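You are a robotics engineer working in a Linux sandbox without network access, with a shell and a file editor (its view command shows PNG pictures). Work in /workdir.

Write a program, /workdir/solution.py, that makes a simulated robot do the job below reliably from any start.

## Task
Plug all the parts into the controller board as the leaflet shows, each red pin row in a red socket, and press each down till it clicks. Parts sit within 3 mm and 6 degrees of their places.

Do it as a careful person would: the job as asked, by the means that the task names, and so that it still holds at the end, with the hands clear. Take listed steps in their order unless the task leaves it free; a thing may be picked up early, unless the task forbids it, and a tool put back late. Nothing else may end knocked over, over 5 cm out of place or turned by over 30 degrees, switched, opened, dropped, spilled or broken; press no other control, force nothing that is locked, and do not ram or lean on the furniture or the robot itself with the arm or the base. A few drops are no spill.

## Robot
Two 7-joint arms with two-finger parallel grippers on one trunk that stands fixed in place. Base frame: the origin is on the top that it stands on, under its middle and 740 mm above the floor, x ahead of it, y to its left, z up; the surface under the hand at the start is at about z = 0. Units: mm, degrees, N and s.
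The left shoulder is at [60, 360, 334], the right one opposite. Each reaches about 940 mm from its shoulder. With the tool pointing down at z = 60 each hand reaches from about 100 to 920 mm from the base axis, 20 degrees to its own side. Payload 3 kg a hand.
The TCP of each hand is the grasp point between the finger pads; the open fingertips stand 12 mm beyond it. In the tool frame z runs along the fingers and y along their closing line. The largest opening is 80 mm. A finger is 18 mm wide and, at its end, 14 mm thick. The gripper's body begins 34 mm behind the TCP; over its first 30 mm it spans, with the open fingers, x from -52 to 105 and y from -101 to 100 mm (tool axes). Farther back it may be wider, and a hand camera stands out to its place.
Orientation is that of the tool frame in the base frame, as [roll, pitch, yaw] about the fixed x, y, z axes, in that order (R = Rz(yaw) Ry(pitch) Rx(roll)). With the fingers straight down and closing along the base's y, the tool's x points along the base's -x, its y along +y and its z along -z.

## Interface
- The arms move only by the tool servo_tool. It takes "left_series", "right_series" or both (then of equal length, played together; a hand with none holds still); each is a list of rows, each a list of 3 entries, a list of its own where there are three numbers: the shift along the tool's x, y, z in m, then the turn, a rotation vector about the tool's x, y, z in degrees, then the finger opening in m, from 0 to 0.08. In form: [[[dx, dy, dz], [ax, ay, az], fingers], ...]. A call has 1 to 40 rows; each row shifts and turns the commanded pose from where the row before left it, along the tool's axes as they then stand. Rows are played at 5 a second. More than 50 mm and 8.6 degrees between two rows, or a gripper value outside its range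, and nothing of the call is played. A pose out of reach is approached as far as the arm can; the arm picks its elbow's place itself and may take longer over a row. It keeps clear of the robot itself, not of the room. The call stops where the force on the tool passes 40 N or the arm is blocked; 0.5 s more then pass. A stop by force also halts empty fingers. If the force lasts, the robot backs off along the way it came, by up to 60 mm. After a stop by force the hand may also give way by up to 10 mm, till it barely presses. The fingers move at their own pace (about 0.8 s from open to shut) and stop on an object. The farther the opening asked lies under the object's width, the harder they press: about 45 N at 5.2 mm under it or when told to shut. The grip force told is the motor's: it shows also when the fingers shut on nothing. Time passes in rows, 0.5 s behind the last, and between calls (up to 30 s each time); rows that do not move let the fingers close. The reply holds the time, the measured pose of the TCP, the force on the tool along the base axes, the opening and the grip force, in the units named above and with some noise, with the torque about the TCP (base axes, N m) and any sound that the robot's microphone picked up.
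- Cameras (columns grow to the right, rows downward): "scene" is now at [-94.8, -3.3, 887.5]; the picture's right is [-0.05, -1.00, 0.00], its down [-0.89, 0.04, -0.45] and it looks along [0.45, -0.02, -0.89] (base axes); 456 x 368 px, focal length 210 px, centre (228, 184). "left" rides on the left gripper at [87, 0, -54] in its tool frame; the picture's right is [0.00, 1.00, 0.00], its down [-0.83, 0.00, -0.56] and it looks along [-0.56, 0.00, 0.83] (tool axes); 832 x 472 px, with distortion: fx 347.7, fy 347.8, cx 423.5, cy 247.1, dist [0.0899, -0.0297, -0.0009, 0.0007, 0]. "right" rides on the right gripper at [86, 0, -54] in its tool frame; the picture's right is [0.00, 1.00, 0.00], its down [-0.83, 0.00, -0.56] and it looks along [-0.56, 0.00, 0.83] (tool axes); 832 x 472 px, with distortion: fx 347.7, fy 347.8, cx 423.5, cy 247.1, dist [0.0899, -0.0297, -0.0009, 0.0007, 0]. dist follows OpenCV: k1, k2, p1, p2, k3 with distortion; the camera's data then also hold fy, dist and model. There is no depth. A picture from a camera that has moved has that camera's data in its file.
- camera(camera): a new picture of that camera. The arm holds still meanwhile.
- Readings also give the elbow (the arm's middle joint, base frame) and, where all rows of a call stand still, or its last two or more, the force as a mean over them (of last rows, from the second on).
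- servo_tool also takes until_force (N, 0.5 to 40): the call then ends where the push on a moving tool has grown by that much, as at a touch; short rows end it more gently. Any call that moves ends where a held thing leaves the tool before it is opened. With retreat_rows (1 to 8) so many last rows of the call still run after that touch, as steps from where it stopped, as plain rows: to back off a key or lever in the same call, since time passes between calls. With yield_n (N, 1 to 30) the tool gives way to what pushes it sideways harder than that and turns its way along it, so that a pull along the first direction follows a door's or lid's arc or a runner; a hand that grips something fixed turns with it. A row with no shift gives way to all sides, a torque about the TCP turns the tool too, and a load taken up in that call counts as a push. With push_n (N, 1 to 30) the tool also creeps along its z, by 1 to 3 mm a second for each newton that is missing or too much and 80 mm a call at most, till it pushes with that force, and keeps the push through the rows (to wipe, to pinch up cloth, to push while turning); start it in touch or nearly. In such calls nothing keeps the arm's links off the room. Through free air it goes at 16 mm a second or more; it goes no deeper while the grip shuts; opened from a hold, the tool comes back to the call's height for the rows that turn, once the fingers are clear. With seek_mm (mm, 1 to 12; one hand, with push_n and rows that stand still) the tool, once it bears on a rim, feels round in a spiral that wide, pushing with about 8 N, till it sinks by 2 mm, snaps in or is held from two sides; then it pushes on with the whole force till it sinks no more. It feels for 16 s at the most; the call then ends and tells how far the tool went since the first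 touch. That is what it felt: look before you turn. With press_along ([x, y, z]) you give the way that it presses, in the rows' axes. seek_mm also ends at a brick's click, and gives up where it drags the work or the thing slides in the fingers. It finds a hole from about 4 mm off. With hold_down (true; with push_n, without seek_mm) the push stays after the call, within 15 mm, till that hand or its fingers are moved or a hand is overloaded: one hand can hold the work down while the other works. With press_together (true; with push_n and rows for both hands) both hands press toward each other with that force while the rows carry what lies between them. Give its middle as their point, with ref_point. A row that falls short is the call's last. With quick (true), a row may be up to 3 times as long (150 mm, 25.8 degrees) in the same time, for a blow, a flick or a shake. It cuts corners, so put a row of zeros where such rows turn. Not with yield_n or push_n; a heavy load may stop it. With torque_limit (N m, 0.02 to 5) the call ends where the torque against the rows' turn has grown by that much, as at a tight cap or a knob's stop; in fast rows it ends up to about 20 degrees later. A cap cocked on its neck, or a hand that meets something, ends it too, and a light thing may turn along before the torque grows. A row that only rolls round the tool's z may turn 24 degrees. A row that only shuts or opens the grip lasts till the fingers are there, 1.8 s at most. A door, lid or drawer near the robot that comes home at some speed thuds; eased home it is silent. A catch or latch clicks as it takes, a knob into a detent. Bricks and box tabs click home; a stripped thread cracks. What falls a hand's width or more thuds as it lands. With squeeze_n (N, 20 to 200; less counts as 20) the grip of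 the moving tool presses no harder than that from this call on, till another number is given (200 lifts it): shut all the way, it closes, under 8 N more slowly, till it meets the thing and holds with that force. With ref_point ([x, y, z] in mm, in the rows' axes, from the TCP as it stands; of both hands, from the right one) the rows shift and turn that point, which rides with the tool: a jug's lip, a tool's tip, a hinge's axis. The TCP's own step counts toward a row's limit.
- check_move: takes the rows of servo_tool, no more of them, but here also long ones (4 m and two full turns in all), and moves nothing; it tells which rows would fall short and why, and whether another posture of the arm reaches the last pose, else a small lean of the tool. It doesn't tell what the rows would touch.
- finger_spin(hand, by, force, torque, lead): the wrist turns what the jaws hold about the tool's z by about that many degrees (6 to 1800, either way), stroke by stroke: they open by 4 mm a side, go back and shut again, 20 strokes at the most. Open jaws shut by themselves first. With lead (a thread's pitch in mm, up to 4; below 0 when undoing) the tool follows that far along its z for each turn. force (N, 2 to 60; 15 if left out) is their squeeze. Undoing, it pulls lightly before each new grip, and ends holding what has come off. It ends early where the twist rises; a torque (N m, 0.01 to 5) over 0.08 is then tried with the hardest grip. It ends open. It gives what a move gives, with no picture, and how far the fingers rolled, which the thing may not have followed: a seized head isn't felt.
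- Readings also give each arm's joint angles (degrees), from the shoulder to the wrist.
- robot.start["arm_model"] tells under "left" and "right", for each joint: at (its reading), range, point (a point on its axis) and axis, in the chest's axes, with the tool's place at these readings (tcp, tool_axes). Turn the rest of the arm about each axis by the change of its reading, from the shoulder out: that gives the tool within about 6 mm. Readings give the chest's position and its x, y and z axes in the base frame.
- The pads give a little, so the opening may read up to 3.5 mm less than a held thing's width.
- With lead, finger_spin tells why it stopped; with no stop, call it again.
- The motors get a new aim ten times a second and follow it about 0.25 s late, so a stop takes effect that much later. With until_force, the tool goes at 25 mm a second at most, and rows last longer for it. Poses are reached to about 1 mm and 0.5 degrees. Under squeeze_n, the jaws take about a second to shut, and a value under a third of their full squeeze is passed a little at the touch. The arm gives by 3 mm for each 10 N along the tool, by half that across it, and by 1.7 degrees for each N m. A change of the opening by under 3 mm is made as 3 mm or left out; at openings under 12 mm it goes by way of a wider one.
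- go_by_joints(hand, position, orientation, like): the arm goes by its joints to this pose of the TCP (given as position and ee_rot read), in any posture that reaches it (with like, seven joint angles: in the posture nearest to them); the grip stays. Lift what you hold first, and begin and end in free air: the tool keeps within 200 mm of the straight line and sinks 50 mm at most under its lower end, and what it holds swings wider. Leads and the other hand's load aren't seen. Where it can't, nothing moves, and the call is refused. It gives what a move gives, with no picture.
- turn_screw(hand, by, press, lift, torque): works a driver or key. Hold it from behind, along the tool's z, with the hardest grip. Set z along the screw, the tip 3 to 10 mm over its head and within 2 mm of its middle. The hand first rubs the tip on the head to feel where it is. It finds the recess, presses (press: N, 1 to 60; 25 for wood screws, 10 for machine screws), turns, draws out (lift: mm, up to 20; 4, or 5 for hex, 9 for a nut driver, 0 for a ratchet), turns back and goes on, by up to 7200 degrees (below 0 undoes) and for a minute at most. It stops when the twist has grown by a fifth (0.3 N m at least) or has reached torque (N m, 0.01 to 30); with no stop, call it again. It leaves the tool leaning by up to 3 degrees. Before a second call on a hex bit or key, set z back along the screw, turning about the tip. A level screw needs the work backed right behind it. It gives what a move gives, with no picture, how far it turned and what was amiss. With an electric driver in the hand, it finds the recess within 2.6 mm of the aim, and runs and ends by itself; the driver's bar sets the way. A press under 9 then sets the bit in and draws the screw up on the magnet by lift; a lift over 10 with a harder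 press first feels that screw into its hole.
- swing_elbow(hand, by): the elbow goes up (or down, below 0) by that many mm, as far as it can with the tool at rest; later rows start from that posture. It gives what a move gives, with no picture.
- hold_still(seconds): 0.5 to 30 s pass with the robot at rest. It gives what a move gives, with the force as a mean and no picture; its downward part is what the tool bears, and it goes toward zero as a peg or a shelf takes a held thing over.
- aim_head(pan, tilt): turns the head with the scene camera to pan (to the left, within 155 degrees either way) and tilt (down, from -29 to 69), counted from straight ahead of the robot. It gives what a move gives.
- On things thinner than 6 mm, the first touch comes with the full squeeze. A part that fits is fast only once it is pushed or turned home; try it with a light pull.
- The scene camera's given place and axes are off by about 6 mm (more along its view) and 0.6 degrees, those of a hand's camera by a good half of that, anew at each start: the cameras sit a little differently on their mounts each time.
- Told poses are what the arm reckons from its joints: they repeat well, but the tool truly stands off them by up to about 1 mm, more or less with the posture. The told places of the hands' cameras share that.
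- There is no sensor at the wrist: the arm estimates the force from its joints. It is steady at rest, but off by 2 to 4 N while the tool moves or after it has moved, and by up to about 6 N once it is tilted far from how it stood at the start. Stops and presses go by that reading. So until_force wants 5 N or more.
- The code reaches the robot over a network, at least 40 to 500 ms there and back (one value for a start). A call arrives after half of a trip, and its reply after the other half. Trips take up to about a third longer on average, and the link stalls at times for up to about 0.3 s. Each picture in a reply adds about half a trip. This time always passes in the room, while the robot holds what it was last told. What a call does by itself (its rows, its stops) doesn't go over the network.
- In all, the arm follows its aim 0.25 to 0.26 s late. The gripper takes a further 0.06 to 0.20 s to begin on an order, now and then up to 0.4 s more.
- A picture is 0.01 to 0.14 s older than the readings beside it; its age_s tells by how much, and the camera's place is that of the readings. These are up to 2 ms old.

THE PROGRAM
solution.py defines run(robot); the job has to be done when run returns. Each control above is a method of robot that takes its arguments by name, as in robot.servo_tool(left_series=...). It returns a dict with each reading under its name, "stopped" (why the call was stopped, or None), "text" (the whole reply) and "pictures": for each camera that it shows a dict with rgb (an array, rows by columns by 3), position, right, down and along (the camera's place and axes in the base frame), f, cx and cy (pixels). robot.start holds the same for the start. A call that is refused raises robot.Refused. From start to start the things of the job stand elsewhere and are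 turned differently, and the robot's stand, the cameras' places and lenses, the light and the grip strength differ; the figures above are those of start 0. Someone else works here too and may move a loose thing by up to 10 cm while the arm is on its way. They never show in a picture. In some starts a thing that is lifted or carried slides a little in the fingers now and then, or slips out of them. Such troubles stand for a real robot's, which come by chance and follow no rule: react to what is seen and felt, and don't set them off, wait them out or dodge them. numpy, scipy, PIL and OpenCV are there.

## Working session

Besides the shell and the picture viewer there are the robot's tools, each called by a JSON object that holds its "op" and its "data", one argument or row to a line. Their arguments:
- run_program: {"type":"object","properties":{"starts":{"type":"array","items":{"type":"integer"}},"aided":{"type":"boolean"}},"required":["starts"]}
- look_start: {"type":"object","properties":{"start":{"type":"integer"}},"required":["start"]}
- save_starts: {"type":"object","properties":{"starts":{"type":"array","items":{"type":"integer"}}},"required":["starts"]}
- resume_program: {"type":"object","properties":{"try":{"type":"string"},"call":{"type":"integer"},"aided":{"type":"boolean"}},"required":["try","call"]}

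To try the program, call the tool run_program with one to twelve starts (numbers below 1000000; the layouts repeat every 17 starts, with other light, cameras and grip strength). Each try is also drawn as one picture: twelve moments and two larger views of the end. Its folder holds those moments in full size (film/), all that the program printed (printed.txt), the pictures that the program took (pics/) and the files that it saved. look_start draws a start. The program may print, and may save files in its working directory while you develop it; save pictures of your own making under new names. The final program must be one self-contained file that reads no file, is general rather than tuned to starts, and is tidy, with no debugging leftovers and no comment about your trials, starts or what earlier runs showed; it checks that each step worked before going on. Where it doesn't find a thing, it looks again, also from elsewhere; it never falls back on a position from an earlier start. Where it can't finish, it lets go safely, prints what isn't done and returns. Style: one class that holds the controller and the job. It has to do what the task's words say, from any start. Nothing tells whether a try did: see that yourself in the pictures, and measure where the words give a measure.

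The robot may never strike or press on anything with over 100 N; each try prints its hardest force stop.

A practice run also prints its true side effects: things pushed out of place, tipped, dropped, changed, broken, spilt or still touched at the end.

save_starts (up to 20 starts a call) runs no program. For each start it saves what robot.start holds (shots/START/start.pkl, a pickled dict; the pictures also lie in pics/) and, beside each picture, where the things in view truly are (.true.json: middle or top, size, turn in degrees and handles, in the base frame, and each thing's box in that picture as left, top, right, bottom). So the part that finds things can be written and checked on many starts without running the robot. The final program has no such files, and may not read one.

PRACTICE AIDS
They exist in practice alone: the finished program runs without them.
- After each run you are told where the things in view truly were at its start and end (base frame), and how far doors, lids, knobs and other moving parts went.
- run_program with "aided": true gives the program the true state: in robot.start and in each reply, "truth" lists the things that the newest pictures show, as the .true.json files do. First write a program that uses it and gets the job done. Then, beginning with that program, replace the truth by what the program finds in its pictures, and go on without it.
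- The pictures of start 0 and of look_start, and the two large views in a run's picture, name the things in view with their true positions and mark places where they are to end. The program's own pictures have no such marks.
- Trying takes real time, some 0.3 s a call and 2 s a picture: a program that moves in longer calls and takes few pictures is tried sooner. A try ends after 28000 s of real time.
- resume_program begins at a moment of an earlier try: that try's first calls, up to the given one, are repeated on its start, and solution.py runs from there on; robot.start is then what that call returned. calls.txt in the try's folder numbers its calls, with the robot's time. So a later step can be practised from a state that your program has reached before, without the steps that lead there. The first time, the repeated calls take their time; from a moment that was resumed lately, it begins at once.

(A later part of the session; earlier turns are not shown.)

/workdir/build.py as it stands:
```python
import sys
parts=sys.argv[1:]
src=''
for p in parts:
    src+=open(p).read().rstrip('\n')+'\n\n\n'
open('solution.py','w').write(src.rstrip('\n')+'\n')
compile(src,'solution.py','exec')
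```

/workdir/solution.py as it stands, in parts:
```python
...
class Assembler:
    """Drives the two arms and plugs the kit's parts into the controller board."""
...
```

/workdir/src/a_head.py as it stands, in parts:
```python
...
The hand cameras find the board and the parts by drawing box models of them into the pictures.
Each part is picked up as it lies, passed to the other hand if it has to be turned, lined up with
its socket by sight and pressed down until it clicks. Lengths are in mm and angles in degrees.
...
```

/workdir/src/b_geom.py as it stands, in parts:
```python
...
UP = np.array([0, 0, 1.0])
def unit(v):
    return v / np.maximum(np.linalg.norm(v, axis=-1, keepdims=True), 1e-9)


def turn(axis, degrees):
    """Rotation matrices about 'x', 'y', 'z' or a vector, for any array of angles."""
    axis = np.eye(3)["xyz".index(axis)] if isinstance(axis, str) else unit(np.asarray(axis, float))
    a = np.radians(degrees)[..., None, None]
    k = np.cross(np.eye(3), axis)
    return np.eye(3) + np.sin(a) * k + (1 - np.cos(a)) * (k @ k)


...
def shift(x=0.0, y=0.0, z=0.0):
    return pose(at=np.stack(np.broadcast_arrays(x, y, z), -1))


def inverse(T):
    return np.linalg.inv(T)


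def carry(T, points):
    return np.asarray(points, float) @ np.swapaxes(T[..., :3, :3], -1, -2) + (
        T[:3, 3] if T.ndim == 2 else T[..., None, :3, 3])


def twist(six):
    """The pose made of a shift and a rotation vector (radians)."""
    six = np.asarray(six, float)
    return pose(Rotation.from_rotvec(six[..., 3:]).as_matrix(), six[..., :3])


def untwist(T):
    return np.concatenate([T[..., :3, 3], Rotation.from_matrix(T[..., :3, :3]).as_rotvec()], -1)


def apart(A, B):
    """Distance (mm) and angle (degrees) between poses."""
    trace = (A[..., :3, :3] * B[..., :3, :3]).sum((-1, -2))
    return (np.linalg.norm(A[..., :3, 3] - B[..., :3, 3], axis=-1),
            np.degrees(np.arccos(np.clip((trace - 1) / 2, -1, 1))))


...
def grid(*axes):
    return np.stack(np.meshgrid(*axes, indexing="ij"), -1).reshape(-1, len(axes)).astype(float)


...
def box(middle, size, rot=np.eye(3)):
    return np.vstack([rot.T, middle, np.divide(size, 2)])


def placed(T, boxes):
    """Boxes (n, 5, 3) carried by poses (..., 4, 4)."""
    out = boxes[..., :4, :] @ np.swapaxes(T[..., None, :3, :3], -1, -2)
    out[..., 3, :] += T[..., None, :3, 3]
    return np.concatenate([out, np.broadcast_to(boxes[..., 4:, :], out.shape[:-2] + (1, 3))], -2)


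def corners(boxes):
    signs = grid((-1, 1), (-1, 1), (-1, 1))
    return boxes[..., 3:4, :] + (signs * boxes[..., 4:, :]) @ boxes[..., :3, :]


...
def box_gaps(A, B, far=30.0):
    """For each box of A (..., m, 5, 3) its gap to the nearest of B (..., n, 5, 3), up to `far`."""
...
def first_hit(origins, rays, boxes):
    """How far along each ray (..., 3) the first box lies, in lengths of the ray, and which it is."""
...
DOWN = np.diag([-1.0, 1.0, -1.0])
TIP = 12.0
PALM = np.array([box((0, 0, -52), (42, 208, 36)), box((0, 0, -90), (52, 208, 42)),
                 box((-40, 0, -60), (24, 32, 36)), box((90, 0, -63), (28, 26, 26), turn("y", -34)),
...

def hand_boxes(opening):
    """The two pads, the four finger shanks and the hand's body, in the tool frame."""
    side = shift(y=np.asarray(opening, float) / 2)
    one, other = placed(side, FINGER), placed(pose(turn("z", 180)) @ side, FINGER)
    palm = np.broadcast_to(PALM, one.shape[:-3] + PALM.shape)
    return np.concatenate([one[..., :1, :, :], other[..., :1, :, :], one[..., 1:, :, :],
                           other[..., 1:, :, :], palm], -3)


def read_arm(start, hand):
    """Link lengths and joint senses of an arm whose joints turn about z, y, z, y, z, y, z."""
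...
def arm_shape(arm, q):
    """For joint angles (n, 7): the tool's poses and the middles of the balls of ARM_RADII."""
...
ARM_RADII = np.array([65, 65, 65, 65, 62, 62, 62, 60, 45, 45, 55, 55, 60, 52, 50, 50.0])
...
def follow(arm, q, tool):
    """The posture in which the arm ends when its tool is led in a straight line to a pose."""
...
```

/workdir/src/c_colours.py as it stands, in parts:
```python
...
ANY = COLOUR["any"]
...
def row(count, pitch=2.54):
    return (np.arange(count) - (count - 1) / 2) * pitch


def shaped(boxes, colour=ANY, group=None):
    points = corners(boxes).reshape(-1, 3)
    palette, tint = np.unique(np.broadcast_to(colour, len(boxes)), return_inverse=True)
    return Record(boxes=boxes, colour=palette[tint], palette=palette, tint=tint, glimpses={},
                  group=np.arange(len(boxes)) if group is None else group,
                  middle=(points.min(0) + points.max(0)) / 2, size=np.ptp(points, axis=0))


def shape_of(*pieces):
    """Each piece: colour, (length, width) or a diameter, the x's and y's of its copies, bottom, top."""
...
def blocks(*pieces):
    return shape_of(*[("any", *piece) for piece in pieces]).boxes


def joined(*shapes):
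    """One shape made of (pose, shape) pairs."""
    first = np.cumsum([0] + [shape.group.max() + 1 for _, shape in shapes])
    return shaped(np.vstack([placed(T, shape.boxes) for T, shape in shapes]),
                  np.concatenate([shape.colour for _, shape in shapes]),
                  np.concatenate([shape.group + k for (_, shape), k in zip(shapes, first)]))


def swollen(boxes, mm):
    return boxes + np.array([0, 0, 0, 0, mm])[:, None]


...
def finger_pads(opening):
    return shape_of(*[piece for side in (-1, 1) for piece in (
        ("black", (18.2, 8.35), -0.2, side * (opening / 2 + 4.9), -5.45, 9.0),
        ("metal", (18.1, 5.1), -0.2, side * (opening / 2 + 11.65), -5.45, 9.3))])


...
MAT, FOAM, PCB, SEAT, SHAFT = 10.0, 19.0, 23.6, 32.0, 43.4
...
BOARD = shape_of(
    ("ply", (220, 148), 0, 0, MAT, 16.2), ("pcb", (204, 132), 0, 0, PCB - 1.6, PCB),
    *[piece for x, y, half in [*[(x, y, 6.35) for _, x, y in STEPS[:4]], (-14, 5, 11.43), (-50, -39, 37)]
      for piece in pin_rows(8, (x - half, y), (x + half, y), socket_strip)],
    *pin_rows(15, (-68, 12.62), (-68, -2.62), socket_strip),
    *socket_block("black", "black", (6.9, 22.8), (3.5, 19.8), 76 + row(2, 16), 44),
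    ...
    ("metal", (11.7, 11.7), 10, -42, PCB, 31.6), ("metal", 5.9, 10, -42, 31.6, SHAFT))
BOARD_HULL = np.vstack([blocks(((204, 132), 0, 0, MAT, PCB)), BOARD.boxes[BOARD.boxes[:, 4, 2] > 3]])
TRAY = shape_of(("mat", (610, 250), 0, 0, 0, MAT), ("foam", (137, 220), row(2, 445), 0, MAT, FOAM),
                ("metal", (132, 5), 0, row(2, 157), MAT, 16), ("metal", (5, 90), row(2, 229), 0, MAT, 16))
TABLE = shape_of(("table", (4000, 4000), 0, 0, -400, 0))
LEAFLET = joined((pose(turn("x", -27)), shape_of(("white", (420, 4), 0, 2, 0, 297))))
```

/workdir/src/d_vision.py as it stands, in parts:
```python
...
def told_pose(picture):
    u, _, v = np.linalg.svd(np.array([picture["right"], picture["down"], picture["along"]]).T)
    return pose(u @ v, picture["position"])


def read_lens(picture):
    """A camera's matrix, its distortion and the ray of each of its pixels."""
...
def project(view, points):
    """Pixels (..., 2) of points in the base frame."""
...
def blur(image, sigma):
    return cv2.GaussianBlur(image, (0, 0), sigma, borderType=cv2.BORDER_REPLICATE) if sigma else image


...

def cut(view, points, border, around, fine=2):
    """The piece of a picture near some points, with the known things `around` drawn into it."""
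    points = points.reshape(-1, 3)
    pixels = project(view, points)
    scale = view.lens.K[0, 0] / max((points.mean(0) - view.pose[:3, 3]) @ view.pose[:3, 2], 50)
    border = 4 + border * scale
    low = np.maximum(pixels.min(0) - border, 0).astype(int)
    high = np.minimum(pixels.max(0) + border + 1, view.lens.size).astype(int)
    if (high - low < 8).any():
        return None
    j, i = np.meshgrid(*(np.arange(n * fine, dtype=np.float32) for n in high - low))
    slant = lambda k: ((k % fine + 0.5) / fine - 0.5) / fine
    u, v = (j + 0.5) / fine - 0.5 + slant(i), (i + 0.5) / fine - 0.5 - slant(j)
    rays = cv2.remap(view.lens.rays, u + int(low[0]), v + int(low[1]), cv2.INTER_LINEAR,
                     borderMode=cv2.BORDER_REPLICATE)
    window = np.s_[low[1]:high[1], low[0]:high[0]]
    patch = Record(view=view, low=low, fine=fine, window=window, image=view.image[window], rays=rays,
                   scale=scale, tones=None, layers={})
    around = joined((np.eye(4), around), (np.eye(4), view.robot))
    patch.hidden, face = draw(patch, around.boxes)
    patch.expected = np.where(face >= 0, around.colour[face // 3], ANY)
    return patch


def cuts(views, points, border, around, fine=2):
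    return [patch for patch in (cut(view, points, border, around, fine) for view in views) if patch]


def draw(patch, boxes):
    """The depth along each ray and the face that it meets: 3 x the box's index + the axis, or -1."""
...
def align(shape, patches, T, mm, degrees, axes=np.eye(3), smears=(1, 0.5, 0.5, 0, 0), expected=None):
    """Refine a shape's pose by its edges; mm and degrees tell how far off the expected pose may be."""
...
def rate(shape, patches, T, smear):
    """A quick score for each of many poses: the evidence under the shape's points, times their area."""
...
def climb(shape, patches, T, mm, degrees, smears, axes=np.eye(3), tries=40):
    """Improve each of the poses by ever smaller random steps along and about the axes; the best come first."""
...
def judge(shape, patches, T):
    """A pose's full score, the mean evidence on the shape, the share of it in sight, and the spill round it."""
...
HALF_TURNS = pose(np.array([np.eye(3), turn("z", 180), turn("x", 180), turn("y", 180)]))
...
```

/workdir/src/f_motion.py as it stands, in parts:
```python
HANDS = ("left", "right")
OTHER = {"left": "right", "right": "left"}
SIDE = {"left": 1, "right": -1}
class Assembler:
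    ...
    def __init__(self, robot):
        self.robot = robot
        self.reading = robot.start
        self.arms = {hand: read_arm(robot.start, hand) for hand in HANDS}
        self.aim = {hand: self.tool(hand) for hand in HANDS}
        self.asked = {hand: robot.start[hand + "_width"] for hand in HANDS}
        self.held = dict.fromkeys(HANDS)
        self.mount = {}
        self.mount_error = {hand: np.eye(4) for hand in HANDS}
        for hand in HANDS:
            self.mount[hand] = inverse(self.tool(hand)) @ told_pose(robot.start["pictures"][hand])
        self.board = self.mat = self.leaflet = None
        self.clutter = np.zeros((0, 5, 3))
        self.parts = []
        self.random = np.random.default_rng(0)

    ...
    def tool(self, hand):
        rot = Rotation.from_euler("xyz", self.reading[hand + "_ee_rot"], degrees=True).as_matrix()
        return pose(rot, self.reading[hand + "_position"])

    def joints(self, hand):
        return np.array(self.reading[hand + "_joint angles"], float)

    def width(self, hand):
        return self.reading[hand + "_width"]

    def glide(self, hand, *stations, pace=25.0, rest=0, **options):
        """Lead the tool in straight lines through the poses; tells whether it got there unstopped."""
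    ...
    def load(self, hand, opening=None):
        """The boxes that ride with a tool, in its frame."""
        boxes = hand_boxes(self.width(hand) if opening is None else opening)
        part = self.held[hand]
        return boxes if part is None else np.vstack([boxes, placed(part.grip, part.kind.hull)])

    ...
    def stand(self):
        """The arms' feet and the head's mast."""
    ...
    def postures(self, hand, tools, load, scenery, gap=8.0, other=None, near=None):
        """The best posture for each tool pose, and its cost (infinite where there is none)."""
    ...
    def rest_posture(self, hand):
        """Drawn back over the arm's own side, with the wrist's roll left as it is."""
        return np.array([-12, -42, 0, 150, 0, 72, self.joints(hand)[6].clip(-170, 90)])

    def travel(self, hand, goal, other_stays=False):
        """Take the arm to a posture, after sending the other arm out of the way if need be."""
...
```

View /workdir/pics/t.png

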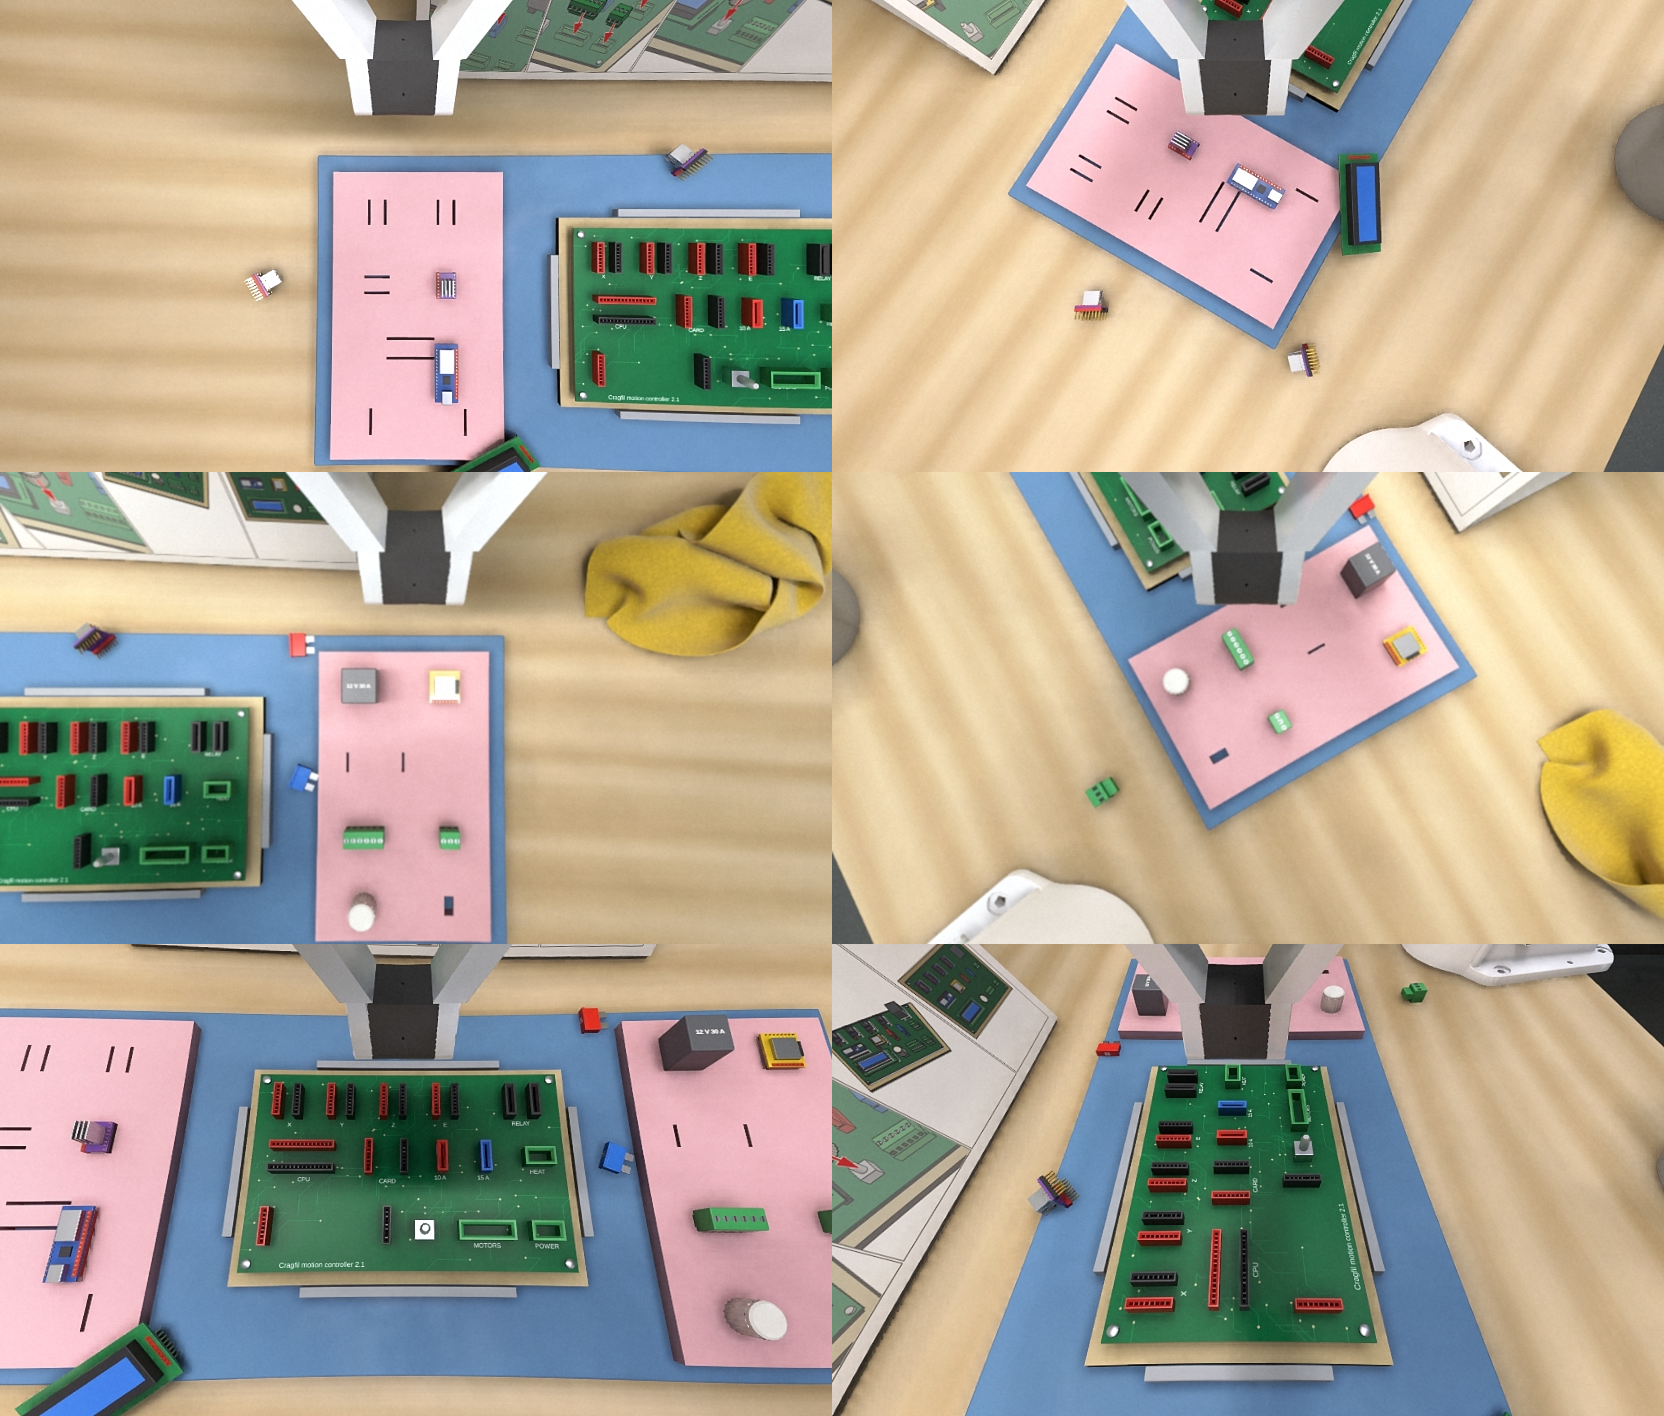

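```bash
cd /workdir && cat > src/g_look.py <<'E'
    # ----- looking -----

    def ground(self):
        """The boxes that a loose part can lie on."""
        return np.vstack([placed(self.mat, np.vstack([TABLE.boxes, TRAY.boxes])), placed(self.board, BOARD_HULL)])

    def lying(self, without=None):
        """The parts that are in no hand."""
        return [part for part in self.parts if part.pose is not None and part is not without]

    def scenery(self, without=None):
        """The boxes that the arms have to keep off."""
        if self.mat is None:
            return UNKNOWN_ROOM
        return np.vstack([self.ground(), placed(self.mat, FENCES), placed(self.leaflet, LEAFLET.boxes), self.clutter,
                          *[placed(part.pose, part.kind.hull) for part in self.lying(without)]])

    def around(self, without=None, board=True):
        """What is known to be in the pictures, as one shape."""
        things = [(self.mat, TABLE), (self.mat, TRAY), (self.leaflet, shaped(swollen(LEAFLET.boxes, 3)))]
        things += [(part.pose, shaped(swollen(part.kind.hull, 1))) for part in self.lying(without)]
        return joined(*things, *[(self.board, BOARD)] * board)

    def look(self, hand):
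        """A picture from a hand's camera, with the parts of the robot that may hide things in it."""
        picture, other = self.robot.camera(camera=hand)["pictures"][hand], OTHER[hand]
        balls = arm_shape(self.arms[other], self.joints(other)[None])[1][0]
        robot = np.vstack([placed(self.tool(hand), swollen(hand_boxes(self.width(hand))[:6], 1)),
                           placed(self.tool(other), swollen(hand_boxes(self.width(other)), 1.5)),
                           [box(ball, [1.8 * radius] * 3) for ball, radius in zip(balls, ARM_RADII)],
                           swollen(self.stand(), -8)])
        return Record(lens=self.lens[hand], image=picture["rgb"].astype(np.float32) / 255, robot=shaped(robot),
                      pose=told_pose(picture) @ self.mount_error[hand], hand=hand, tool=self.tool(hand))

    def look_at(self, hand, target, distance, heading, pitch, leeway=20):
        """Take the camera to where it looks at a point along about this heading and downward pitch."""
        ways = grid(np.arange(-leeway, leeway + 1, 20), (0, 10, 20), (-30, 0, 30), (0, 25, 60))
        rot = (turn("z", heading + ways[:, 0]) @ turn("y", np.minimum(pitch + ways[:, 1], 90) - 90)
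               @ LOOKING_DOWN @ turn("z", ways[:, 2]))
        cameras = pose(rot, target - rot[..., 2] * (distance + ways[:, 3:]))
        q, cost = self.postures(hand, cameras @ inverse(self.mount[hand]), self.load(hand), self.scenery(), gap=12)
        cost += np.abs(ways) @ [0.6 / leeway ** 0.7, 0.12, 0.05, 0.1]
        for k in np.argsort(cost)[:2]:
            if cost[k] < 25 and self.travel(hand, q[k]):
                return self.look(hand)
        return None

    # ----- getting to know the work place -----

    def find_kit(self, views):
        """Find the mat with the board on it, and the leaflet behind it, in pictures from high up."""
        shape = joined((np.eye(4), TRAY), (np.eye(4), shaped(BOARD.boxes[:2], BOARD.colour[:2])))
        patches = [whole(view, TABLE) for view in views]
        places = grid(range(180, 600, 30), range(-360, 361, 30), range(-170, 0, 10))
        T = pose(turn("z", places[:, 2]), places * [1, 1, 0])
        T = climb(shape, patches, T[np.argsort(-rate(shape, patches, T, 12))[:6]], (15, 15, 0), (0, 0, 4),
                  (8, 8, 4, 4, 2, 2, 2))[0]
        if judge(shape, patches, T).mean < 1.2:
            return False
        self.mat = self.board = T
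        places = grid(range(-150, 151, 15), range(130, 330, 8), range(-16, 17, 4))
        self.find_leaflet(views, T @ pose(turn("z", places[:, 2]), places * [1, 1, 0]))
        return True

    def find_leaflet(self, views, T):
        """The likeliest place of the leaflet's foot, near one of the poses."""
        patches = [whole(view, NOTHING) for view in views]
        T = T[np.argsort(-rate(LEAFLET_FOOT, patches, T, 4))[:6]]
        self.leaflet = climb(LEAFLET_FOOT, patches, T, (8, 5, 0), (0, 0, 2), (3, 3, 1.5, 1.5, 1, 1))[0]

    def sight_board(self, view, turns=(0,)):
        """The pose of the bare board as one picture shows it, or None."""
        patches = cuts([view], corners(placed(self.board, BOARD.boxes)), 20, self.around(board=False))
        found = []
        for T in self.board @ pose(turn("z", np.array(turns))):
            T = climb(BOARD, patches, np.array([T] * 3), (5, 5, 3), (0.2, 0.2, 1), (3, 3, 1.5, 1.5, 0.7, 0.7))[0]
            found.append(judge(BOARD, patches, align(BOARD, patches, T, 50, 50, smears=(2, 2, 1, 1, 0.5, 0.5, 0, 0))))
        found = max(found, key=lambda one: one.score)
        return found.pose if found.mean > 1.2 and found.seen > 0.5 else None

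    def sight_pads(self, views, opening):
        """How far the open finger pads seem to stand off their place in the tool frame."""
        shape, hidden = finger_pads(opening), placed(shift(y=opening / 2), PAD_COVERS)
        hidden = shaped(np.vstack([hidden, placed(HALF_TURNS[1], hidden)]))
        views = [Record(lens=view.lens, image=view.image, pose=inverse(view.tool) @ view.pose, robot=hidden)
                 for view in views]
        patches = cuts(views, corners(shape.boxes), 12, NOTHING)
        T = climb(shape, patches, np.array([np.eye(4)] * 3), 4, 0, (3, 2, 1.5, 1, 0.5, 0.5))[0]
        return align(shape, patches, T, 20, 1e-3, smears=(2, 1, 1, 0.5, 0.5, 0, 0))[:3, 3]

    def calibrate(self, hand):
        """Learn how a camera truly sits on its hand, from the board and the hand's own pads."""
        views, cameras, boards = [], [], []
        for heading, pitch in ((0, 75), (-90, 55), (-170, 75), (-45, 65), (45, 70)):
            view = self.look_at(hand, carry(self.board, PCB * UP), 230, heading * SIDE[hand], pitch)
            board = view and self.sight_board(view, (0,) if boards else (0, 180))
            if board is not None:
                self.board = level(board)
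                views.append(view)
                cameras.append(view.pose)
                boards.append(inverse(view.pose) @ board @ shift(z=PCB))
            if len(views) == 3:
                break
        else:
            return []
        pads = carry(inverse(self.mount[hand]), self.sight_pads(views, self.width(hand)))
        board_at = lambda x: self.board @ twist([*x[6:9], 0, 0, x[9]])

        def misfit(x):
            error = twist(x[:6])
            off = untwist(inverse(board_at(x) @ shift(z=PCB)) @ np.array(cameras) @ error @ np.array(boards))
            return np.r_[(off / np.repeat([0.5, 0.002], 3)).ravel(), carry(self.mount[hand] @ error, pads) / 0.3,
                         x[:6] / np.repeat([3, 0.006], 3)]

        x = least_squares(misfit, np.zeros(10), loss="soft_l1", x_scale="jac").x
        self.mount_error[hand], self.board = twist(x[:6]), board_at(x)
        self.mount[hand] = self.mount[hand] @ self.mount_error[hand]
        for view in views:
            view.pose = view.pose @ self.mount_error[hand]
        return views

    def survey(self, hand, places):
        """Pictures straight down on places given in the mat's frame."""
        views = [self.look_at(hand, carry(self.mat, (x, y, MAT)), 280, heading, 85, 40) for x, y, heading in places]
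        return [view for view in views if view]

    def get_bearings(self):
        """Find the kit, calibrate the cameras on it, and take pictures of all that lies round it."""
        for hand in HANDS:
            self.asked[hand] = 80
            self.glide(hand, shift(z=max(350 - self.tool(hand)[2, 3], 1)) @ self.tool(hand))
        overviews = []
        for x, y in ((330, 190), (430, 260), (260, 130)):
            overviews += [self.look_at(hand, np.array([x, y * SIDE[hand], 0]), 480, 0, 85) for hand in HANDS]
            if self.find_kit([view for view in overviews if view]):
                break
        else:
            return []
        views, boards = [], []
        for hand in HANDS:
            self.travel(OTHER[hand], self.rest_posture(OTHER[hand]))
            close = self.calibrate(hand)
            if not close:
                return []
            boards.append(self.board)
            side = SIDE[hand]
            views += close + self.survey(hand, [(-230 * side, 90, 0), (-250 * side, -90, -60 * side)])
        self.board = boards[0] @ twist(untwist(inverse(boards[0]) @ boards[1]) / 2)
        self.mat = self.board @ pose(turn("z", 180 * (self.board[1, 0] * self.mat[1, 0] < 0)))
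        rest = joined((self.board, BOARD), (self.leaflet, LEAFLET))
        patches = [whole(view, shaped(rest.boxes)) for view in views[3:5] + views[-2:]]
        self.mat = align(TRAY, patches, self.mat, (20, 20, 0.01), (0.01, 0.01, 10), smears=(2, 1, 1, 0))
        self.find_leaflet(views, self.leaflet[None])
        return views
E
python3 - <<'E'
import re
p='/workdir/src/c_colours.py'; s=open(p).read()
s=s.replace('''BOARD_HULL = np.vstack([blocks(((204, 132), 0, 0, MAT, PCB)), BOARD.boxes[BOARD.boxes[:, 4, 2] > 3]])''','''BOARD_HULL = np.vstack([blocks(((204, 132), 0, 0, MAT, PCB)), BOARD.boxes[BOARD.boxes[:, 4, 2] > 3]])''')
s=s.rstrip('\n')+'''
LEAFLET_FOOT = joined((pose(turn("x", -27)), shape_of(("white", (420, 1), 0, 0.5, 0, 14),
                                                      ("white", (10, 1), row(2, 410), 0.5, 14, 70))),
                      (np.eye(4), shape_of(("table", (460, 14), 0, -7, -1, 0),
                                           ("table", (20, 30), row(2, 440), 15, -1, 0))))
NOTHING = shape_of(("any", (1, 1), 0, 0, -2001, -2000))
UNKNOWN_ROOM = blocks(((4000, 4000), 0, 0, -400, 290))
FENCES = blocks(((3000, 100), 0, 550, 0, 1200), ((100, 3000), -840, 0, 0, 1200))
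'''
open(p,'w').write(s)
p='/workdir/src/b_geom.py'; s=open(p).read()
s=s.replace('''def apart(A, B):''','''def level(T):
    """The upright pose nearest to T."""
    return pose(turn("z", np.degrees(np.arctan2(T[1, 0], T[0, 0]))), T[:3, 3])


def apart(A, B):''')
s=s.replace('''TIP = 12.0
''','''LOOKING_DOWN = np.array([[0, 1.0, 0], [1, 0, 0], [0, 0, -1]])
TIP = 12.0
''')
s=s.replace('''

def hand_boxes(''','''PAD_COVERS = np.array([box((0, 17.5, -14), (21, 14, 20), turn("x", 28)), box((0, 0, 2), (17, 5, 13))])


def hand_boxes(''')
open(p,'w').write(s)
p='/workdir/src/d_vision.py'; s=open(p).read()
old=s[s.index('def cut(view'):s.index('def cuts(')]
new='''def piece(view, low, high, scale, around, fine):
    """A piece of a picture, with `fine` rays to a pixel's side and the known things `around` drawn into it."""
    j, i = np.meshgrid(*(np.arange(n * fine, dtype=np.float32) for n in high - low))
    slant = lambda k: ((k % fine + 0.5) / fine - 0.5) / fine
    u, v = (j + 0.5) / fine - 0.5 + slant(i), (i + 0.5) / fine - 0.5 - slant(j)
    rays = cv2.remap(view.lens.rays, u + int(low[0]), v + int(low[1]), cv2.INTER_LINEAR,
                     borderMode=cv2.BORDER_REPLICATE)
    window = np.s_[low[1]:high[1], low[0]:high[0]]
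    patch = Record(view=view, low=low, fine=fine, window=window, image=view.image[window], rays=rays,
                   scale=scale, tones=None, layers={})
    around = joined((np.eye(4), around), (np.eye(4), view.robot))
    patch.hidden, face = draw(patch, around.boxes)
    patch.expected = np.where(face >= 0, around.colour[face // 3], ANY)
    return patch


def whole(view, around):
    return piece(view, np.zeros(2, int), view.lens.size, view.lens.K[0, 0] / view.pose[2, 3], around, 1)


def cut(view, points, border, around, fine=2):
    """The piece of a picture that shows some points and a border (mm) round them, or None."""
    points = points.reshape(-1, 3)
    pixels = project(view, points)
    scale = view.lens.K[0, 0] / max((points.mean(0) - view.pose[:3, 3]) @ view.pose[:3, 2], 50)
    border = 4 + border * scale
    low = np.maximum(pixels.min(0) - border, 0).astype(int)
    high = np.minimum(pixels.max(0) + border + 1, view.lens.size).astype(int)
    return None if (high - low < 8).any() else piece(view, low, high, scale, around, fine)


'''
s=s.replace(old,new)
open(p,'w').write(s)
p='/workdir/src/f_motion.py'; s=open(p).read()
s=s.replace('''        self.mount = {}
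        self.mount_error = {hand: np.eye(4) for hand in HANDS}
        for hand in HANDS:
            self.mount[hand] = inverse(self.tool(hand)) @ told_pose(robot.start["pictures"][hand])
''','''        self.lens = {hand: read_lens(robot.start["pictures"][hand]) for hand in HANDS}
        self.mount = {hand: inverse(self.tool(hand)) @ told_pose(robot.start["pictures"][hand]) for hand in HANDS}
        self.mount_error = {hand: np.eye(4) for hand in HANDS}
''')
open(p,'w').write(s)
E
grep -n "piece" src/c_colours.py | head -20; ls runs/008_start8 runs/008_start8/pics | head -30; head -20 runs/008_start8/calls.txt | cut -c1-200; python3 -c "
import pickle; d=pickle.load(open('shots/3/start.pkl','rb')); print(d.keys()); print({k:(v if k!='rgb' else v.shape) for k,v in d['pictures']['left'].items()}); print(d['arm_model']['left']['range'])"
```

```text
56:def shape_of(*pieces):
57:    """Each piece: colour, (length, width) or a diameter, the x's and y's of its copies, bottom, top."""
59:    for k, (name, size, xs, ys, bottom, top) in enumerate(pieces):
70:def blocks(*pieces):
71:    return shape_of(*[("any", *piece) for piece in pieces]).boxes
86:def pin_rows(count, red, black, pieces):
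87:    """The pieces of a red and a black row with their middles at the given places, as pieces(...) makes them."""
91:            out += pieces(colour, lambda across, more: (across, count * 2.54 + more), x, y, x, y + row(count))
93:            out += pieces(colour, lambda across, more: (count * 2.54 + more, across), x, y, x + row(count), y)
111:    return shape_of(*[piece for side in (-1, 1) for piece in (
116:def part_kind(name, symmetry, body, pins, *pieces):
118:    return Record(name=name, shape=shape_of(*pieces), hull=blocks(*body, *pins), solid=len(blocks(*body)),
119:                  pins=-min([piece[3] for piece in pins], default=0.0), rests=None, grips=None,
173:    *[piece for x, y, half in [*[(x, y, 6.35) for _, x, y in STEPS[:4]], (-14, 5, 11.43), (-50, -39, 37)]
174:      for piece in pin_rows(8, (x - half, y), (x + half, y), socket_strip)],
runs/008_start8:
calls.txt
film
film.png
log.pkl
pics
printed.txt
solution.py

runs/008_start8/pics:
000_left.json
000_left.png
000_right.json
000_right.png
000_scene.json
000_scene.png
005_left.json
005_left.png
007_left.json
007_left.png
009_left.json
009_left.png
012_left.json
012_left.png
015_left.json
015_left.png
017_right.json
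017_right.png
021_right.json
021_right.png
1 1.5 s servo_tool
2 3.3 s servo_tool
3 5.2 s go_by_joints
4 5.5 s camera
5 7.5 s go_by_joints
6 7.8 s camera
7 10.2 s go_by_joints
8 10.5 s camera
9 13.5 s go_by_joints
10 13.8 s camera
11 15.8 s go_by_joints
12 16.1 s camera
13 17.8 s go_by_joints
14 18.2 s camera
15 21.3 s go_by_joints
16 23.1 s go_by_joints
17 23.4 s camera
18 25.8 s go_by_joints
19 26.2 s camera
20 29.2 s go_by_joints
dict_keys(['stopped', 'text', 'time', 'left_position', 'left_ee_rot', 'left_force', 'left_torque', 'left_width', 'left_grasp_force', 'left_joint angles', 'left_elbow', 'right_position', 'right_ee_rot', 'right_force', 'right_torque', 'right_width', 'right_grasp_force', 'right_joint angles', 'right_elbow', 'chest position', 'chest axes', 'head pan, tilt', 'pictures', 'arm_model'])
{'position': array([484.8, 265.5, 405.6]), 'right': array([-4.e-04,  1.e+00,  7.e-04]), 'down': array([0.8255, 0.    , 0.5643]), 'along': array([ 5.643e-01,  8.000e-04, -8.255e-01]), 'f': 347.7, 'cx': 423.5, 'cy': 247.1, 'fy': 347.8, 'dist': array([ 0.0899, -0.0297, -0.0009,  0.0007,  0.    ]), 'model': 'radial', 'age_s': 0.049, 'rgb': (472, 832, 3)}
[[-164.0, 164.0], [-99.0, 99.0], [-164.0, 164.0], [6.0, 174.0], [-164.0, 164.0], [-33.0, 179.0], [-209.0, 119.0]]
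```

```bash
cd /workdir && sed -i 's/def piece(view/def patch_of(view/; s/return piece(view/return patch_of(view/; s/else piece(view/else patch_of(view/; s/def whole(view/def whole_picture(view/' src/d_vision.py && sed -i 's/\bwhole(view/whole_picture(view/g; s/level(board)/upright(board)/' src/g_look.py && sed -i 's/^def level(T)/def upright(T)/' src/b_geom.py && cat > dev.py <<'E'
# dev wrapper appended to the build: records the replies, traces methods, saves snapshots
import pickle, time, traceback, copy, os
class Recorder:
    def __init__(s,robot):
        s.robot=robot; s.start=robot.start; s.Refused=robot.Refused; s.n=0; s.out=open('calls.pkl','wb'); s.dbg=open('dbg.txt','w'); s.t=0
        s.put('start',{},robot.start)
    def put(s,name,kw,r):
        if isinstance(r,dict):
            r=dict(r); r['pictures']={c:{k:v for k,v in p.items() if k!='rgb'} for c,p in r.get('pictures',{}).items()}; s.t=r.get('time',s.t)
        pickle.dump((name,kw,r),s.out); s.out.flush()
    def __getattr__(s,name):
        def call(**kw):
            s.n+=1
            try: r=getattr(s.robot,name)(**kw)
            except s.Refused as e: s.put(name,kw,str(e)); s.note('REFUSED',name,str(e)[:200]); raise
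            s.put(name,kw,r); t=r.get('text','')
            if r.get('stopped') or 'heard' in t: s.note('  !',name,str(r.get('stopped'))[:150],t[t.find('heard'):][:30] if 'heard' in t else '')
            return r
        return call
    def note(s,*a): print(f'{s.n:4d} {s.t:6.1f}',*a,file=s.dbg,flush=True)
def brief(v):
    if isinstance(v,np.ndarray):
        if v.shape==(4,4): return '<%s z%s y%.0f>'%(np.round(v[:3,3],1).tolist(),np.round(v[:3,2],2).tolist(),np.degrees(np.arctan2(v[1,0],v[0,0])))
        return str(np.round(v,1).tolist()) if v.size<8 else 'arr%s'%(v.shape,)
    if isinstance(v,Record):
        d=vars(v)
        if 'kind' in d: return d['kind'].name
        if 'name' in d: return d['name']
        if 'image' in d: return 'view'
        return '{'+' '.join(f'{k}={brief(x)}' for k,x in d.items())+'}'
    if isinstance(v,(list,tuple)): return '['+' '.join(brief(x) for x in v[:6])+']'
    if isinstance(v,(float,np.floating)): return f'{v:.2f}'
    return str(v)
QUIET={'tool','joints','width','load','room','stand','postures','rest_posture','ground','lying','scenery','around','glide','settle','swing','look','route','force','fingers','travel','socket','where','look_at','clearance','reachable','seated','spoiled','push'}
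def traced(name,f):
    def g(s,*a,**k):
        R=s.robot; t=time.process_time(); R.depth=R.__dict__.get('depth',0)+1
        if name in SNAP and R.__dict__.get('snap',True):
            pickle.dump((R.n,name,{k_:v for k_,v in vars(s).items() if k_ not in('robot','lens','views')},{h:s.lens[h].light for h in HANDS},a,k),open(f'snap_{R.n:04d}.pkl','wb'))
        try: r=f(s,*a,**k)
        finally: R.depth-=1
        if name not in QUIET or (name in('travel','look_at') and not r): R.note(' '*R.depth+name,*[brief(x) for x in a],'->',brief(r),f'({time.process_time()-t:.1f})')
        return r
    return g
SNAP={'fit'}
for _n,_f in list(vars(Assembler).items()):
    if callable(_f) and not _n.startswith('_') and _n not in QUIET-{'travel','look_at'}: setattr(Assembler,_n,traced(_n,_f))
E
cat > e5.py <<'E'
def run(robot):
    R=Recorder(robot); s=Assembler(R); V=s.get_bearings()
    for v in V: v.image=(v.image*255+.5).astype(np.uint8); v.lens=None
    pickle.dump(dict(views=V,state={k:v for k,v in vars(s).items() if k not in('robot','lens')},light={h:s.lens[h].light for h in HANDS}),open('survey.pkl','wb'))
    print(len(V),s.reading['time'])
E
cat > mock.py <<'E'
# kinematic stand-in for the robot, with pictures drawn from the box models; exec'd after the solution source
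import pickle
class Mock:
    class Refused(Exception): pass
    def __init__(s,start,mat,leaflet,parts,seed=0,err=1.0):
        s.rnd=np.random.default_rng(seed); s.mat=mat; s.board=mat@twist([*s.rnd.normal(0,.5,2),0,0,0,s.rnd.normal(0,.004)]); s.leaflet=leaflet
        s.parts=[Record(kind=k,pose=T,by={},seated=False,foam=T[2,2]>.98 and T[2,3]>17) for k,T in parts]; s.base=start; s.time=0; s.log=[]
        s.arm={h:read_arm(start,h) for h in HANDS}; s.q={h:np.array(start[h+'_joint angles'],float) for h in HANDS}
        s.T={h:arm_shape(s.arm[h],s.q[h][None])[0][0] for h in HANDS}; s.w={h:80. for h in HANDS}; s.ask=dict(s.w)
        s.lens={h:read_lens(start['pictures'][h]) for h in HANDS}
        s.mount={h:inverse(pose(Rotation.from_euler('xyz',start[h+'_ee_rot'],degrees=True).as_matrix(),start[h+'_position']))@told_pose(start['pictures'][h]) for h in HANDS}
        s.err={h:twist(s.rnd.normal(0,1,6)*np.repeat([2,.004],3)*err) for h in HANDS}; s.off={h:shift(*s.rnd.normal(0,.5,3)*err) for h in HANDS}
        s.start={**start,**s.reply(),'pictures':{h:s.picture(h,False) for h in HANDS}}
    def true(s,h): return s.off[h]@s.T[h]
    def reply(s,stopped=None,text=''):
        r=dict(stopped=stopped,text=text,time=s.time,pictures={})
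        for h in HANDS:
            r.update({h+'_position':s.T[h][:3,3].round(1).tolist(),h+'_ee_rot':Rotation.from_matrix(s.T[h][:3,:3]).as_euler('xyz',degrees=True).round(2).tolist(),h+'_force':[0,0,0],h+'_width':s.w[h],h+'_joint angles':s.q[h].round(1).tolist(),h+'_grasp_force':0})
        return r
    def picture(s,h,real=True):
        p=dict(s.base['pictures'][h]); C=s.T[h]@s.mount[h]; p.update(position=C[:3,3],right=C[:3,0],down=C[:3,1],along=C[:3,2])
        if not real: return p
        W=[(np.eye(4),TABLE),(s.mat,TRAY),(s.board,BOARD),(s.leaflet,LEAFLET),(s.mat,shape_of(('yellow',(150,100),472,180,0,50)))]+[(x.pose,x.kind.shape) for x in s.parts]
        for g in HANDS: W+=[(s.true(g),finger_pads(s.w[g])),(s.true(g),shaped(hand_boxes(s.w[g])[2:(6 if g==h else None)],COLOUR['white']))]
        W=joined(*W); v=Record(lens=s.lens[h],pose=s.true(h)@s.mount[h]@s.err[h],image=np.zeros((472,832,3),np.float32),robot=NOTHING)
        pt=patch_of(v,np.zeros(2,int),v.lens.size,1,NOTHING,2); d,f=draw(pt,W.boxes)
        shade=(0.7+0.3*np.abs(W.boxes[:,:3,2])).ravel(); col=np.repeat(PAINTS[W.colour],3,0)*shade[:,None]
        im=np.vstack([col,[.5,.5,.5]]).astype(np.float32)[f]; im=blur(cv2.resize(im,(832,472),interpolation=cv2.INTER_AREA),.7)
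        p['rgb']=(np.clip(im+s.rnd.normal(0,.008,im.shape),0,1)*255).astype(np.uint8); return p
    def camera(s,camera):
        s.time+=.35; s.last=s.picture(camera); return dict(stopped=None,text='',time=s.time,pictures={camera:s.last})
    def place(s,h,T):
        s.T[h]=T
        for p in s.parts:
            if h in p.by and len(p.by)==1: p.pose=s.true(h)@p.by[h]; p.foam=p.foam and p.pose[2,3]<FOAM+p.kind.pins+1
    def hole(s,p):
        best=(99,None)
        for k,x,y in STEPS:
            if k is p.kind:
                for S in s.board@shift(x,y,SHAFT-8 if k is KNOB else SEAT)@HALF_TURNS[:2]:
                    d=inverse(S)@p.pose; e=np.abs((carry(d,grid((-6,6),(-6,6),[-k.pins]))-grid((-6,6),(-6,6),[0]))[:,:2]).max() if k is not KNOB else np.hypot(*d[:2,3])
                    if e<best[0] and d[2,2]>.99: best=(e,S)
        return best
    def contact(s,h):
        B=placed(s.true(h),hand_boxes(s.w[h])); G=np.vstack([TABLE.boxes,placed(s.mat,TRAY.boxes),placed(s.leaflet,LEAFLET.boxes)]); BH=placed(s.board,BOARD_HULL)
        o=OTHER[h]; O=placed(s.true(o),hand_boxes(s.w[o])); others=[placed(p.pose,p.kind.hull) for p in s.parts if h not in p.by]
        for name,X in (('ground',G),('board',BH),('other hand',O),('part',np.vstack(others))):
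            if box_gaps(B,X,1).min()<-.15: return name
        for p in s.parts:
            if h in p.by and len(p.by)==1:
                H=placed(p.pose,p.kind.hull); e,S=s.hole(p)
                if e<.7:
                    if (inverse(S)@p.pose)[2,3]<(6 if p.kind is KNOB else p.kind.pins-2.5): return 'in socket'
                elif box_gaps(H,BH,1).min()<-.15: return 'held on board'
                if box_gaps(H[:p.kind.solid] if p.foam else H,G,1).min()<-1.5: return 'held on ground'
                if box_gaps(H,np.vstack([O]+others),1).min()<-.5: return 'held on other'
    def grip(s,h,w):
        if abs(w-s.ask[h])<.01: return
        s.ask[h]=w; s.time+=.8; mine=[p for p in s.parts if h in p.by]
        if w>s.w[h]:
            s.w[h]=w
            for p in mine:
                del p.by[h]
                for g in p.by: p.by[g]=inverse(s.true(g))@p.pose
                if not p.by and s.hole(p)[0]>.7:
                    fall=box_gaps(placed(p.pose,p.kind.hull),np.vstack([TABLE.boxes,placed(s.mat,TRAY.boxes),placed(s.board,BOARD_HULL)]),300).min(); p.pose=shift(z=-max(fall,0))@p.pose
                    if fall>3: s.log.append(('DROP',p.kind.name,round(fall),s.time))
            return
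        if mine: return
        for p in s.parts:
            L=inverse(s.true(h))@p.pose
            if np.linalg.norm(L[:3,3])>70: continue
            for it in range(2):
                o=grid(np.arange(-8.75,9,.5),[0],np.arange(-5.25,12,.5)); H=placed(L,p.kind.hull)
                a=first_hit(o+[0,-s.w[h]/2-.5,0],np.array([0,1.,0]),H)[0]; b=first_hit(o+[0,s.w[h]/2+.5,0],np.array([0,-1.,0]),H)[0]
                if not np.isfinite(a.min()) or a.min()>s.w[h] or b.min()>s.w[h] or min(a.min(),b.min())<-1: break
                c=o[np.isfinite(a)].mean(0); lo,hi=a.min()-s.w[h]/2-.5,s.w[h]/2+.5-b.min()
                if it==0:
                    ax=L[:3,:3].T[np.abs(L[1,:3]).argmax()] if p.kind is not KNOB else unit(np.array([0,1.,0])-L[:3,2]*L[1,2]); ax=ax*np.sign(ax[1]); L=shift(*c)@twist([0,0,0,*np.cross(ax,[0,1,0])])@shift(*-c)@L
                elif hi-lo>w:
                    p.by[h]=shift(y=-(lo+hi)/2)@L; s.w[h]=hi-lo-1; p.seated=False
                    if len(p.by)==1: p.pose=s.true(h)@p.by[h]
                    return
        s.w[h]=w
    def servo_tool(s,left_series=None,right_series=None,until_force=None,push_n=None,seek_mm=None,**kw):
        h='left' if left_series else 'right'; rows=left_series or right_series; assert len(rows)<=40; s.time+=.8; stop=None; text=''
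        for d,a,w in rows:
            assert np.linalg.norm(d)<=.05 and np.linalg.norm(a)<=8.6 and 0<=w<=.08
            s.time+=max(.2,np.linalg.norm(d)*40 if until_force else 0); n=int(np.linalg.norm(d)*1000/(.5 if until_force else 8))+1; T0=s.T[h]
            if np.any(d) or np.any(a):
                was=s.contact(h)
                for k in range(1,n+1):
                    s.place(h,T0@twist(np.r_[np.multiply(d,1000),np.radians(a)]*k/n)); c=s.contact(h)
                    if c and c!=was: stop='force: '+c; break
                path=follow(s.arm[h],s.q[h],s.T[h])
                if path is None: s.place(h,T0); s.log.append(('short',s.time)); break
                s.q[h]=path[-1]
                if stop:
                    if not until_force: s.log.append(('HIT',h,stop,s.time))
                    break
            s.grip(h,w*1000)
        if push_n:
            s.time+=3; mine=[p for p in s.parts if h in p.by]
            for p in mine or [p for p in s.parts if np.linalg.norm(p.pose[:2,3]-s.T[h][:2,3])<25]:
                e,S=s.hole(p)
                if e<.7+(seek_mm or 0) and not p.seated:
                    if p.kind is KNOB: S=pose(upright(p.pose)[:3,:3],S[:3,3])
                    if mine: s.place(h,pose(s.T[h][:3,:3],s.T[h][:3,3]+S[:3,3]-p.pose[:3,3])); p.by[h]=inverse(s.true(h))@S
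                    p.pose=S; p.seated=True; text='heard: snap'; s.log.append(('snap',p.kind.name,round(e,1),int(apart(S,s.board)[1]),round(s.time)))
        return s.reply(stop,text)
    def go_by_joints(s,hand,position,orientation,like):
        q0=s.q[hand]; q=np.array(like); s.time+=np.abs(q-q0).max()/45+1; n=int(np.abs(q-q0).max()/3)+2; was=s.contact(hand)
        for k in np.linspace(0,1,n)[1:]:
            s.q[hand]=q0+k*(q-q0); s.place(hand,arm_shape(s.arm[hand],s.q[hand][None])[0][0]); c=s.contact(hand)
            if c and c!=was: s.log.append(('HIT swing',hand,c,s.time)); return s.reply('force: '+c)
        return s.reply()
    def hold_still(s,seconds): s.time+=seconds; return s.reply()
E
cat > m1.py <<'E'
import sys,os
exec(open('solution.py').read()); exec(open('mock.py').read()); cv2.setNumThreads(1)
S=int(sys.argv[1]); D=pickle.load(open(f'runs/008_start{S}/log.pkl','rb')); K={k.name.split()[0]:k for k in KINDS}
m=Mock(pickle.load(open(f'shots/{S}/start.pkl','rb')),D['mat'],D['leaflet']@shift(y=-96),[(DRIVER,shift(300,200,19))])
os.makedirs('mock',exist_ok=True); os.chdir('mock'); run(m); print(m.log)
st=pickle.load(open('survey.pkl','rb'))['state']
for h in HANDS: print(np.round(untwist(inverse(m.err[h])@st['mount_error'][h])*[1,1,1,57,57,57],2))
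for k in ('mat','board','leaflet'): print(np.round(untwist(inverse(getattr(m,k))@st[k])*[1,1,1,57,57,57],2))
E
export OMP_NUM_THREADS=1 OPENBLAS_NUM_THREADS=1; python3 build.py src/[a-g]_*.py dev.py e5.py && time python3 m1.py 8; cat mock/dbg.txt
```

```text
10 36.68815335123759
[]
[ 0.43 -0.1  -0.51 -0.04 -0.06  0.11]
[-0.06 -0.04 -0.81 -0.03 -0.03  0.15]
[ 0.21  0.2   0.77 -0.   -0.   -0.05]
[ 0.15  0.16  0.77  0.    0.   -0.14]
[ 0.31  0.32  0.    0.    0.   -0.05]
   6    7.0   find_leaflet [view view] arr(4725, 4, 4) -> None (2.3)
   6    7.0  find_kit [view view] -> True (6.0)
   9   11.3   sight_board view [0 180] -> <[335.4, -10.9, 1.5] z[-0.0, 0.0, 1.0] y-90> (2.6)
  11   14.3   sight_board view [0] -> <[332.2, -11.3, 2.1] z[0.0, 0.0, 1.0] y-90> (1.4)
  13   16.4   sight_board view [0] -> <[330.9, -9.8, 1.5] z[0.01, -0.0, 1.0] y-90> (1.8)
  13   16.4   sight_pads [view view view] 80.00 -> [-1.2, -1.1, -1.2] (1.3)
  13   16.4  calibrate left -> [view view view] (7.8)
  17   21.5  survey left [[-230 90 0] [-250 -90 -60]] -> [view view] (0.6)
  20   26.1   sight_board view [0 180] -> <[331.6, -7.8, -0.1] z[0.01, -0.0, 1.0] y-90> (2.0)
  22   29.3   sight_board view [0] -> <[329.9, -11.6, -0.3] z[0.0, 0.01, 1.0] y-90> (1.5)
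  24   31.5   sight_board view [0] -> <[333.3, -13.5, -0.1] z[-0.01, 0.0, 1.0] y-90> (1.0)
  24   31.5   sight_pads [view view view] 80.00 -> [-1.2, 2.8, 0.7] (1.2)
  24   31.5  calibrate right -> [view view view] (6.9)
  28   37.0  survey right [[230 90 0] [250 -90 60]] -> [view view] (0.5)
  28   37.0  find_leaflet [view view view view view view] arr(1, 4, 4) -> None (2.3)
  28   37.0 get_bearings -> [view view view view view view] (26.5)
real	0m30.461s
user	0m26.143s
sys	0m1.469s
```

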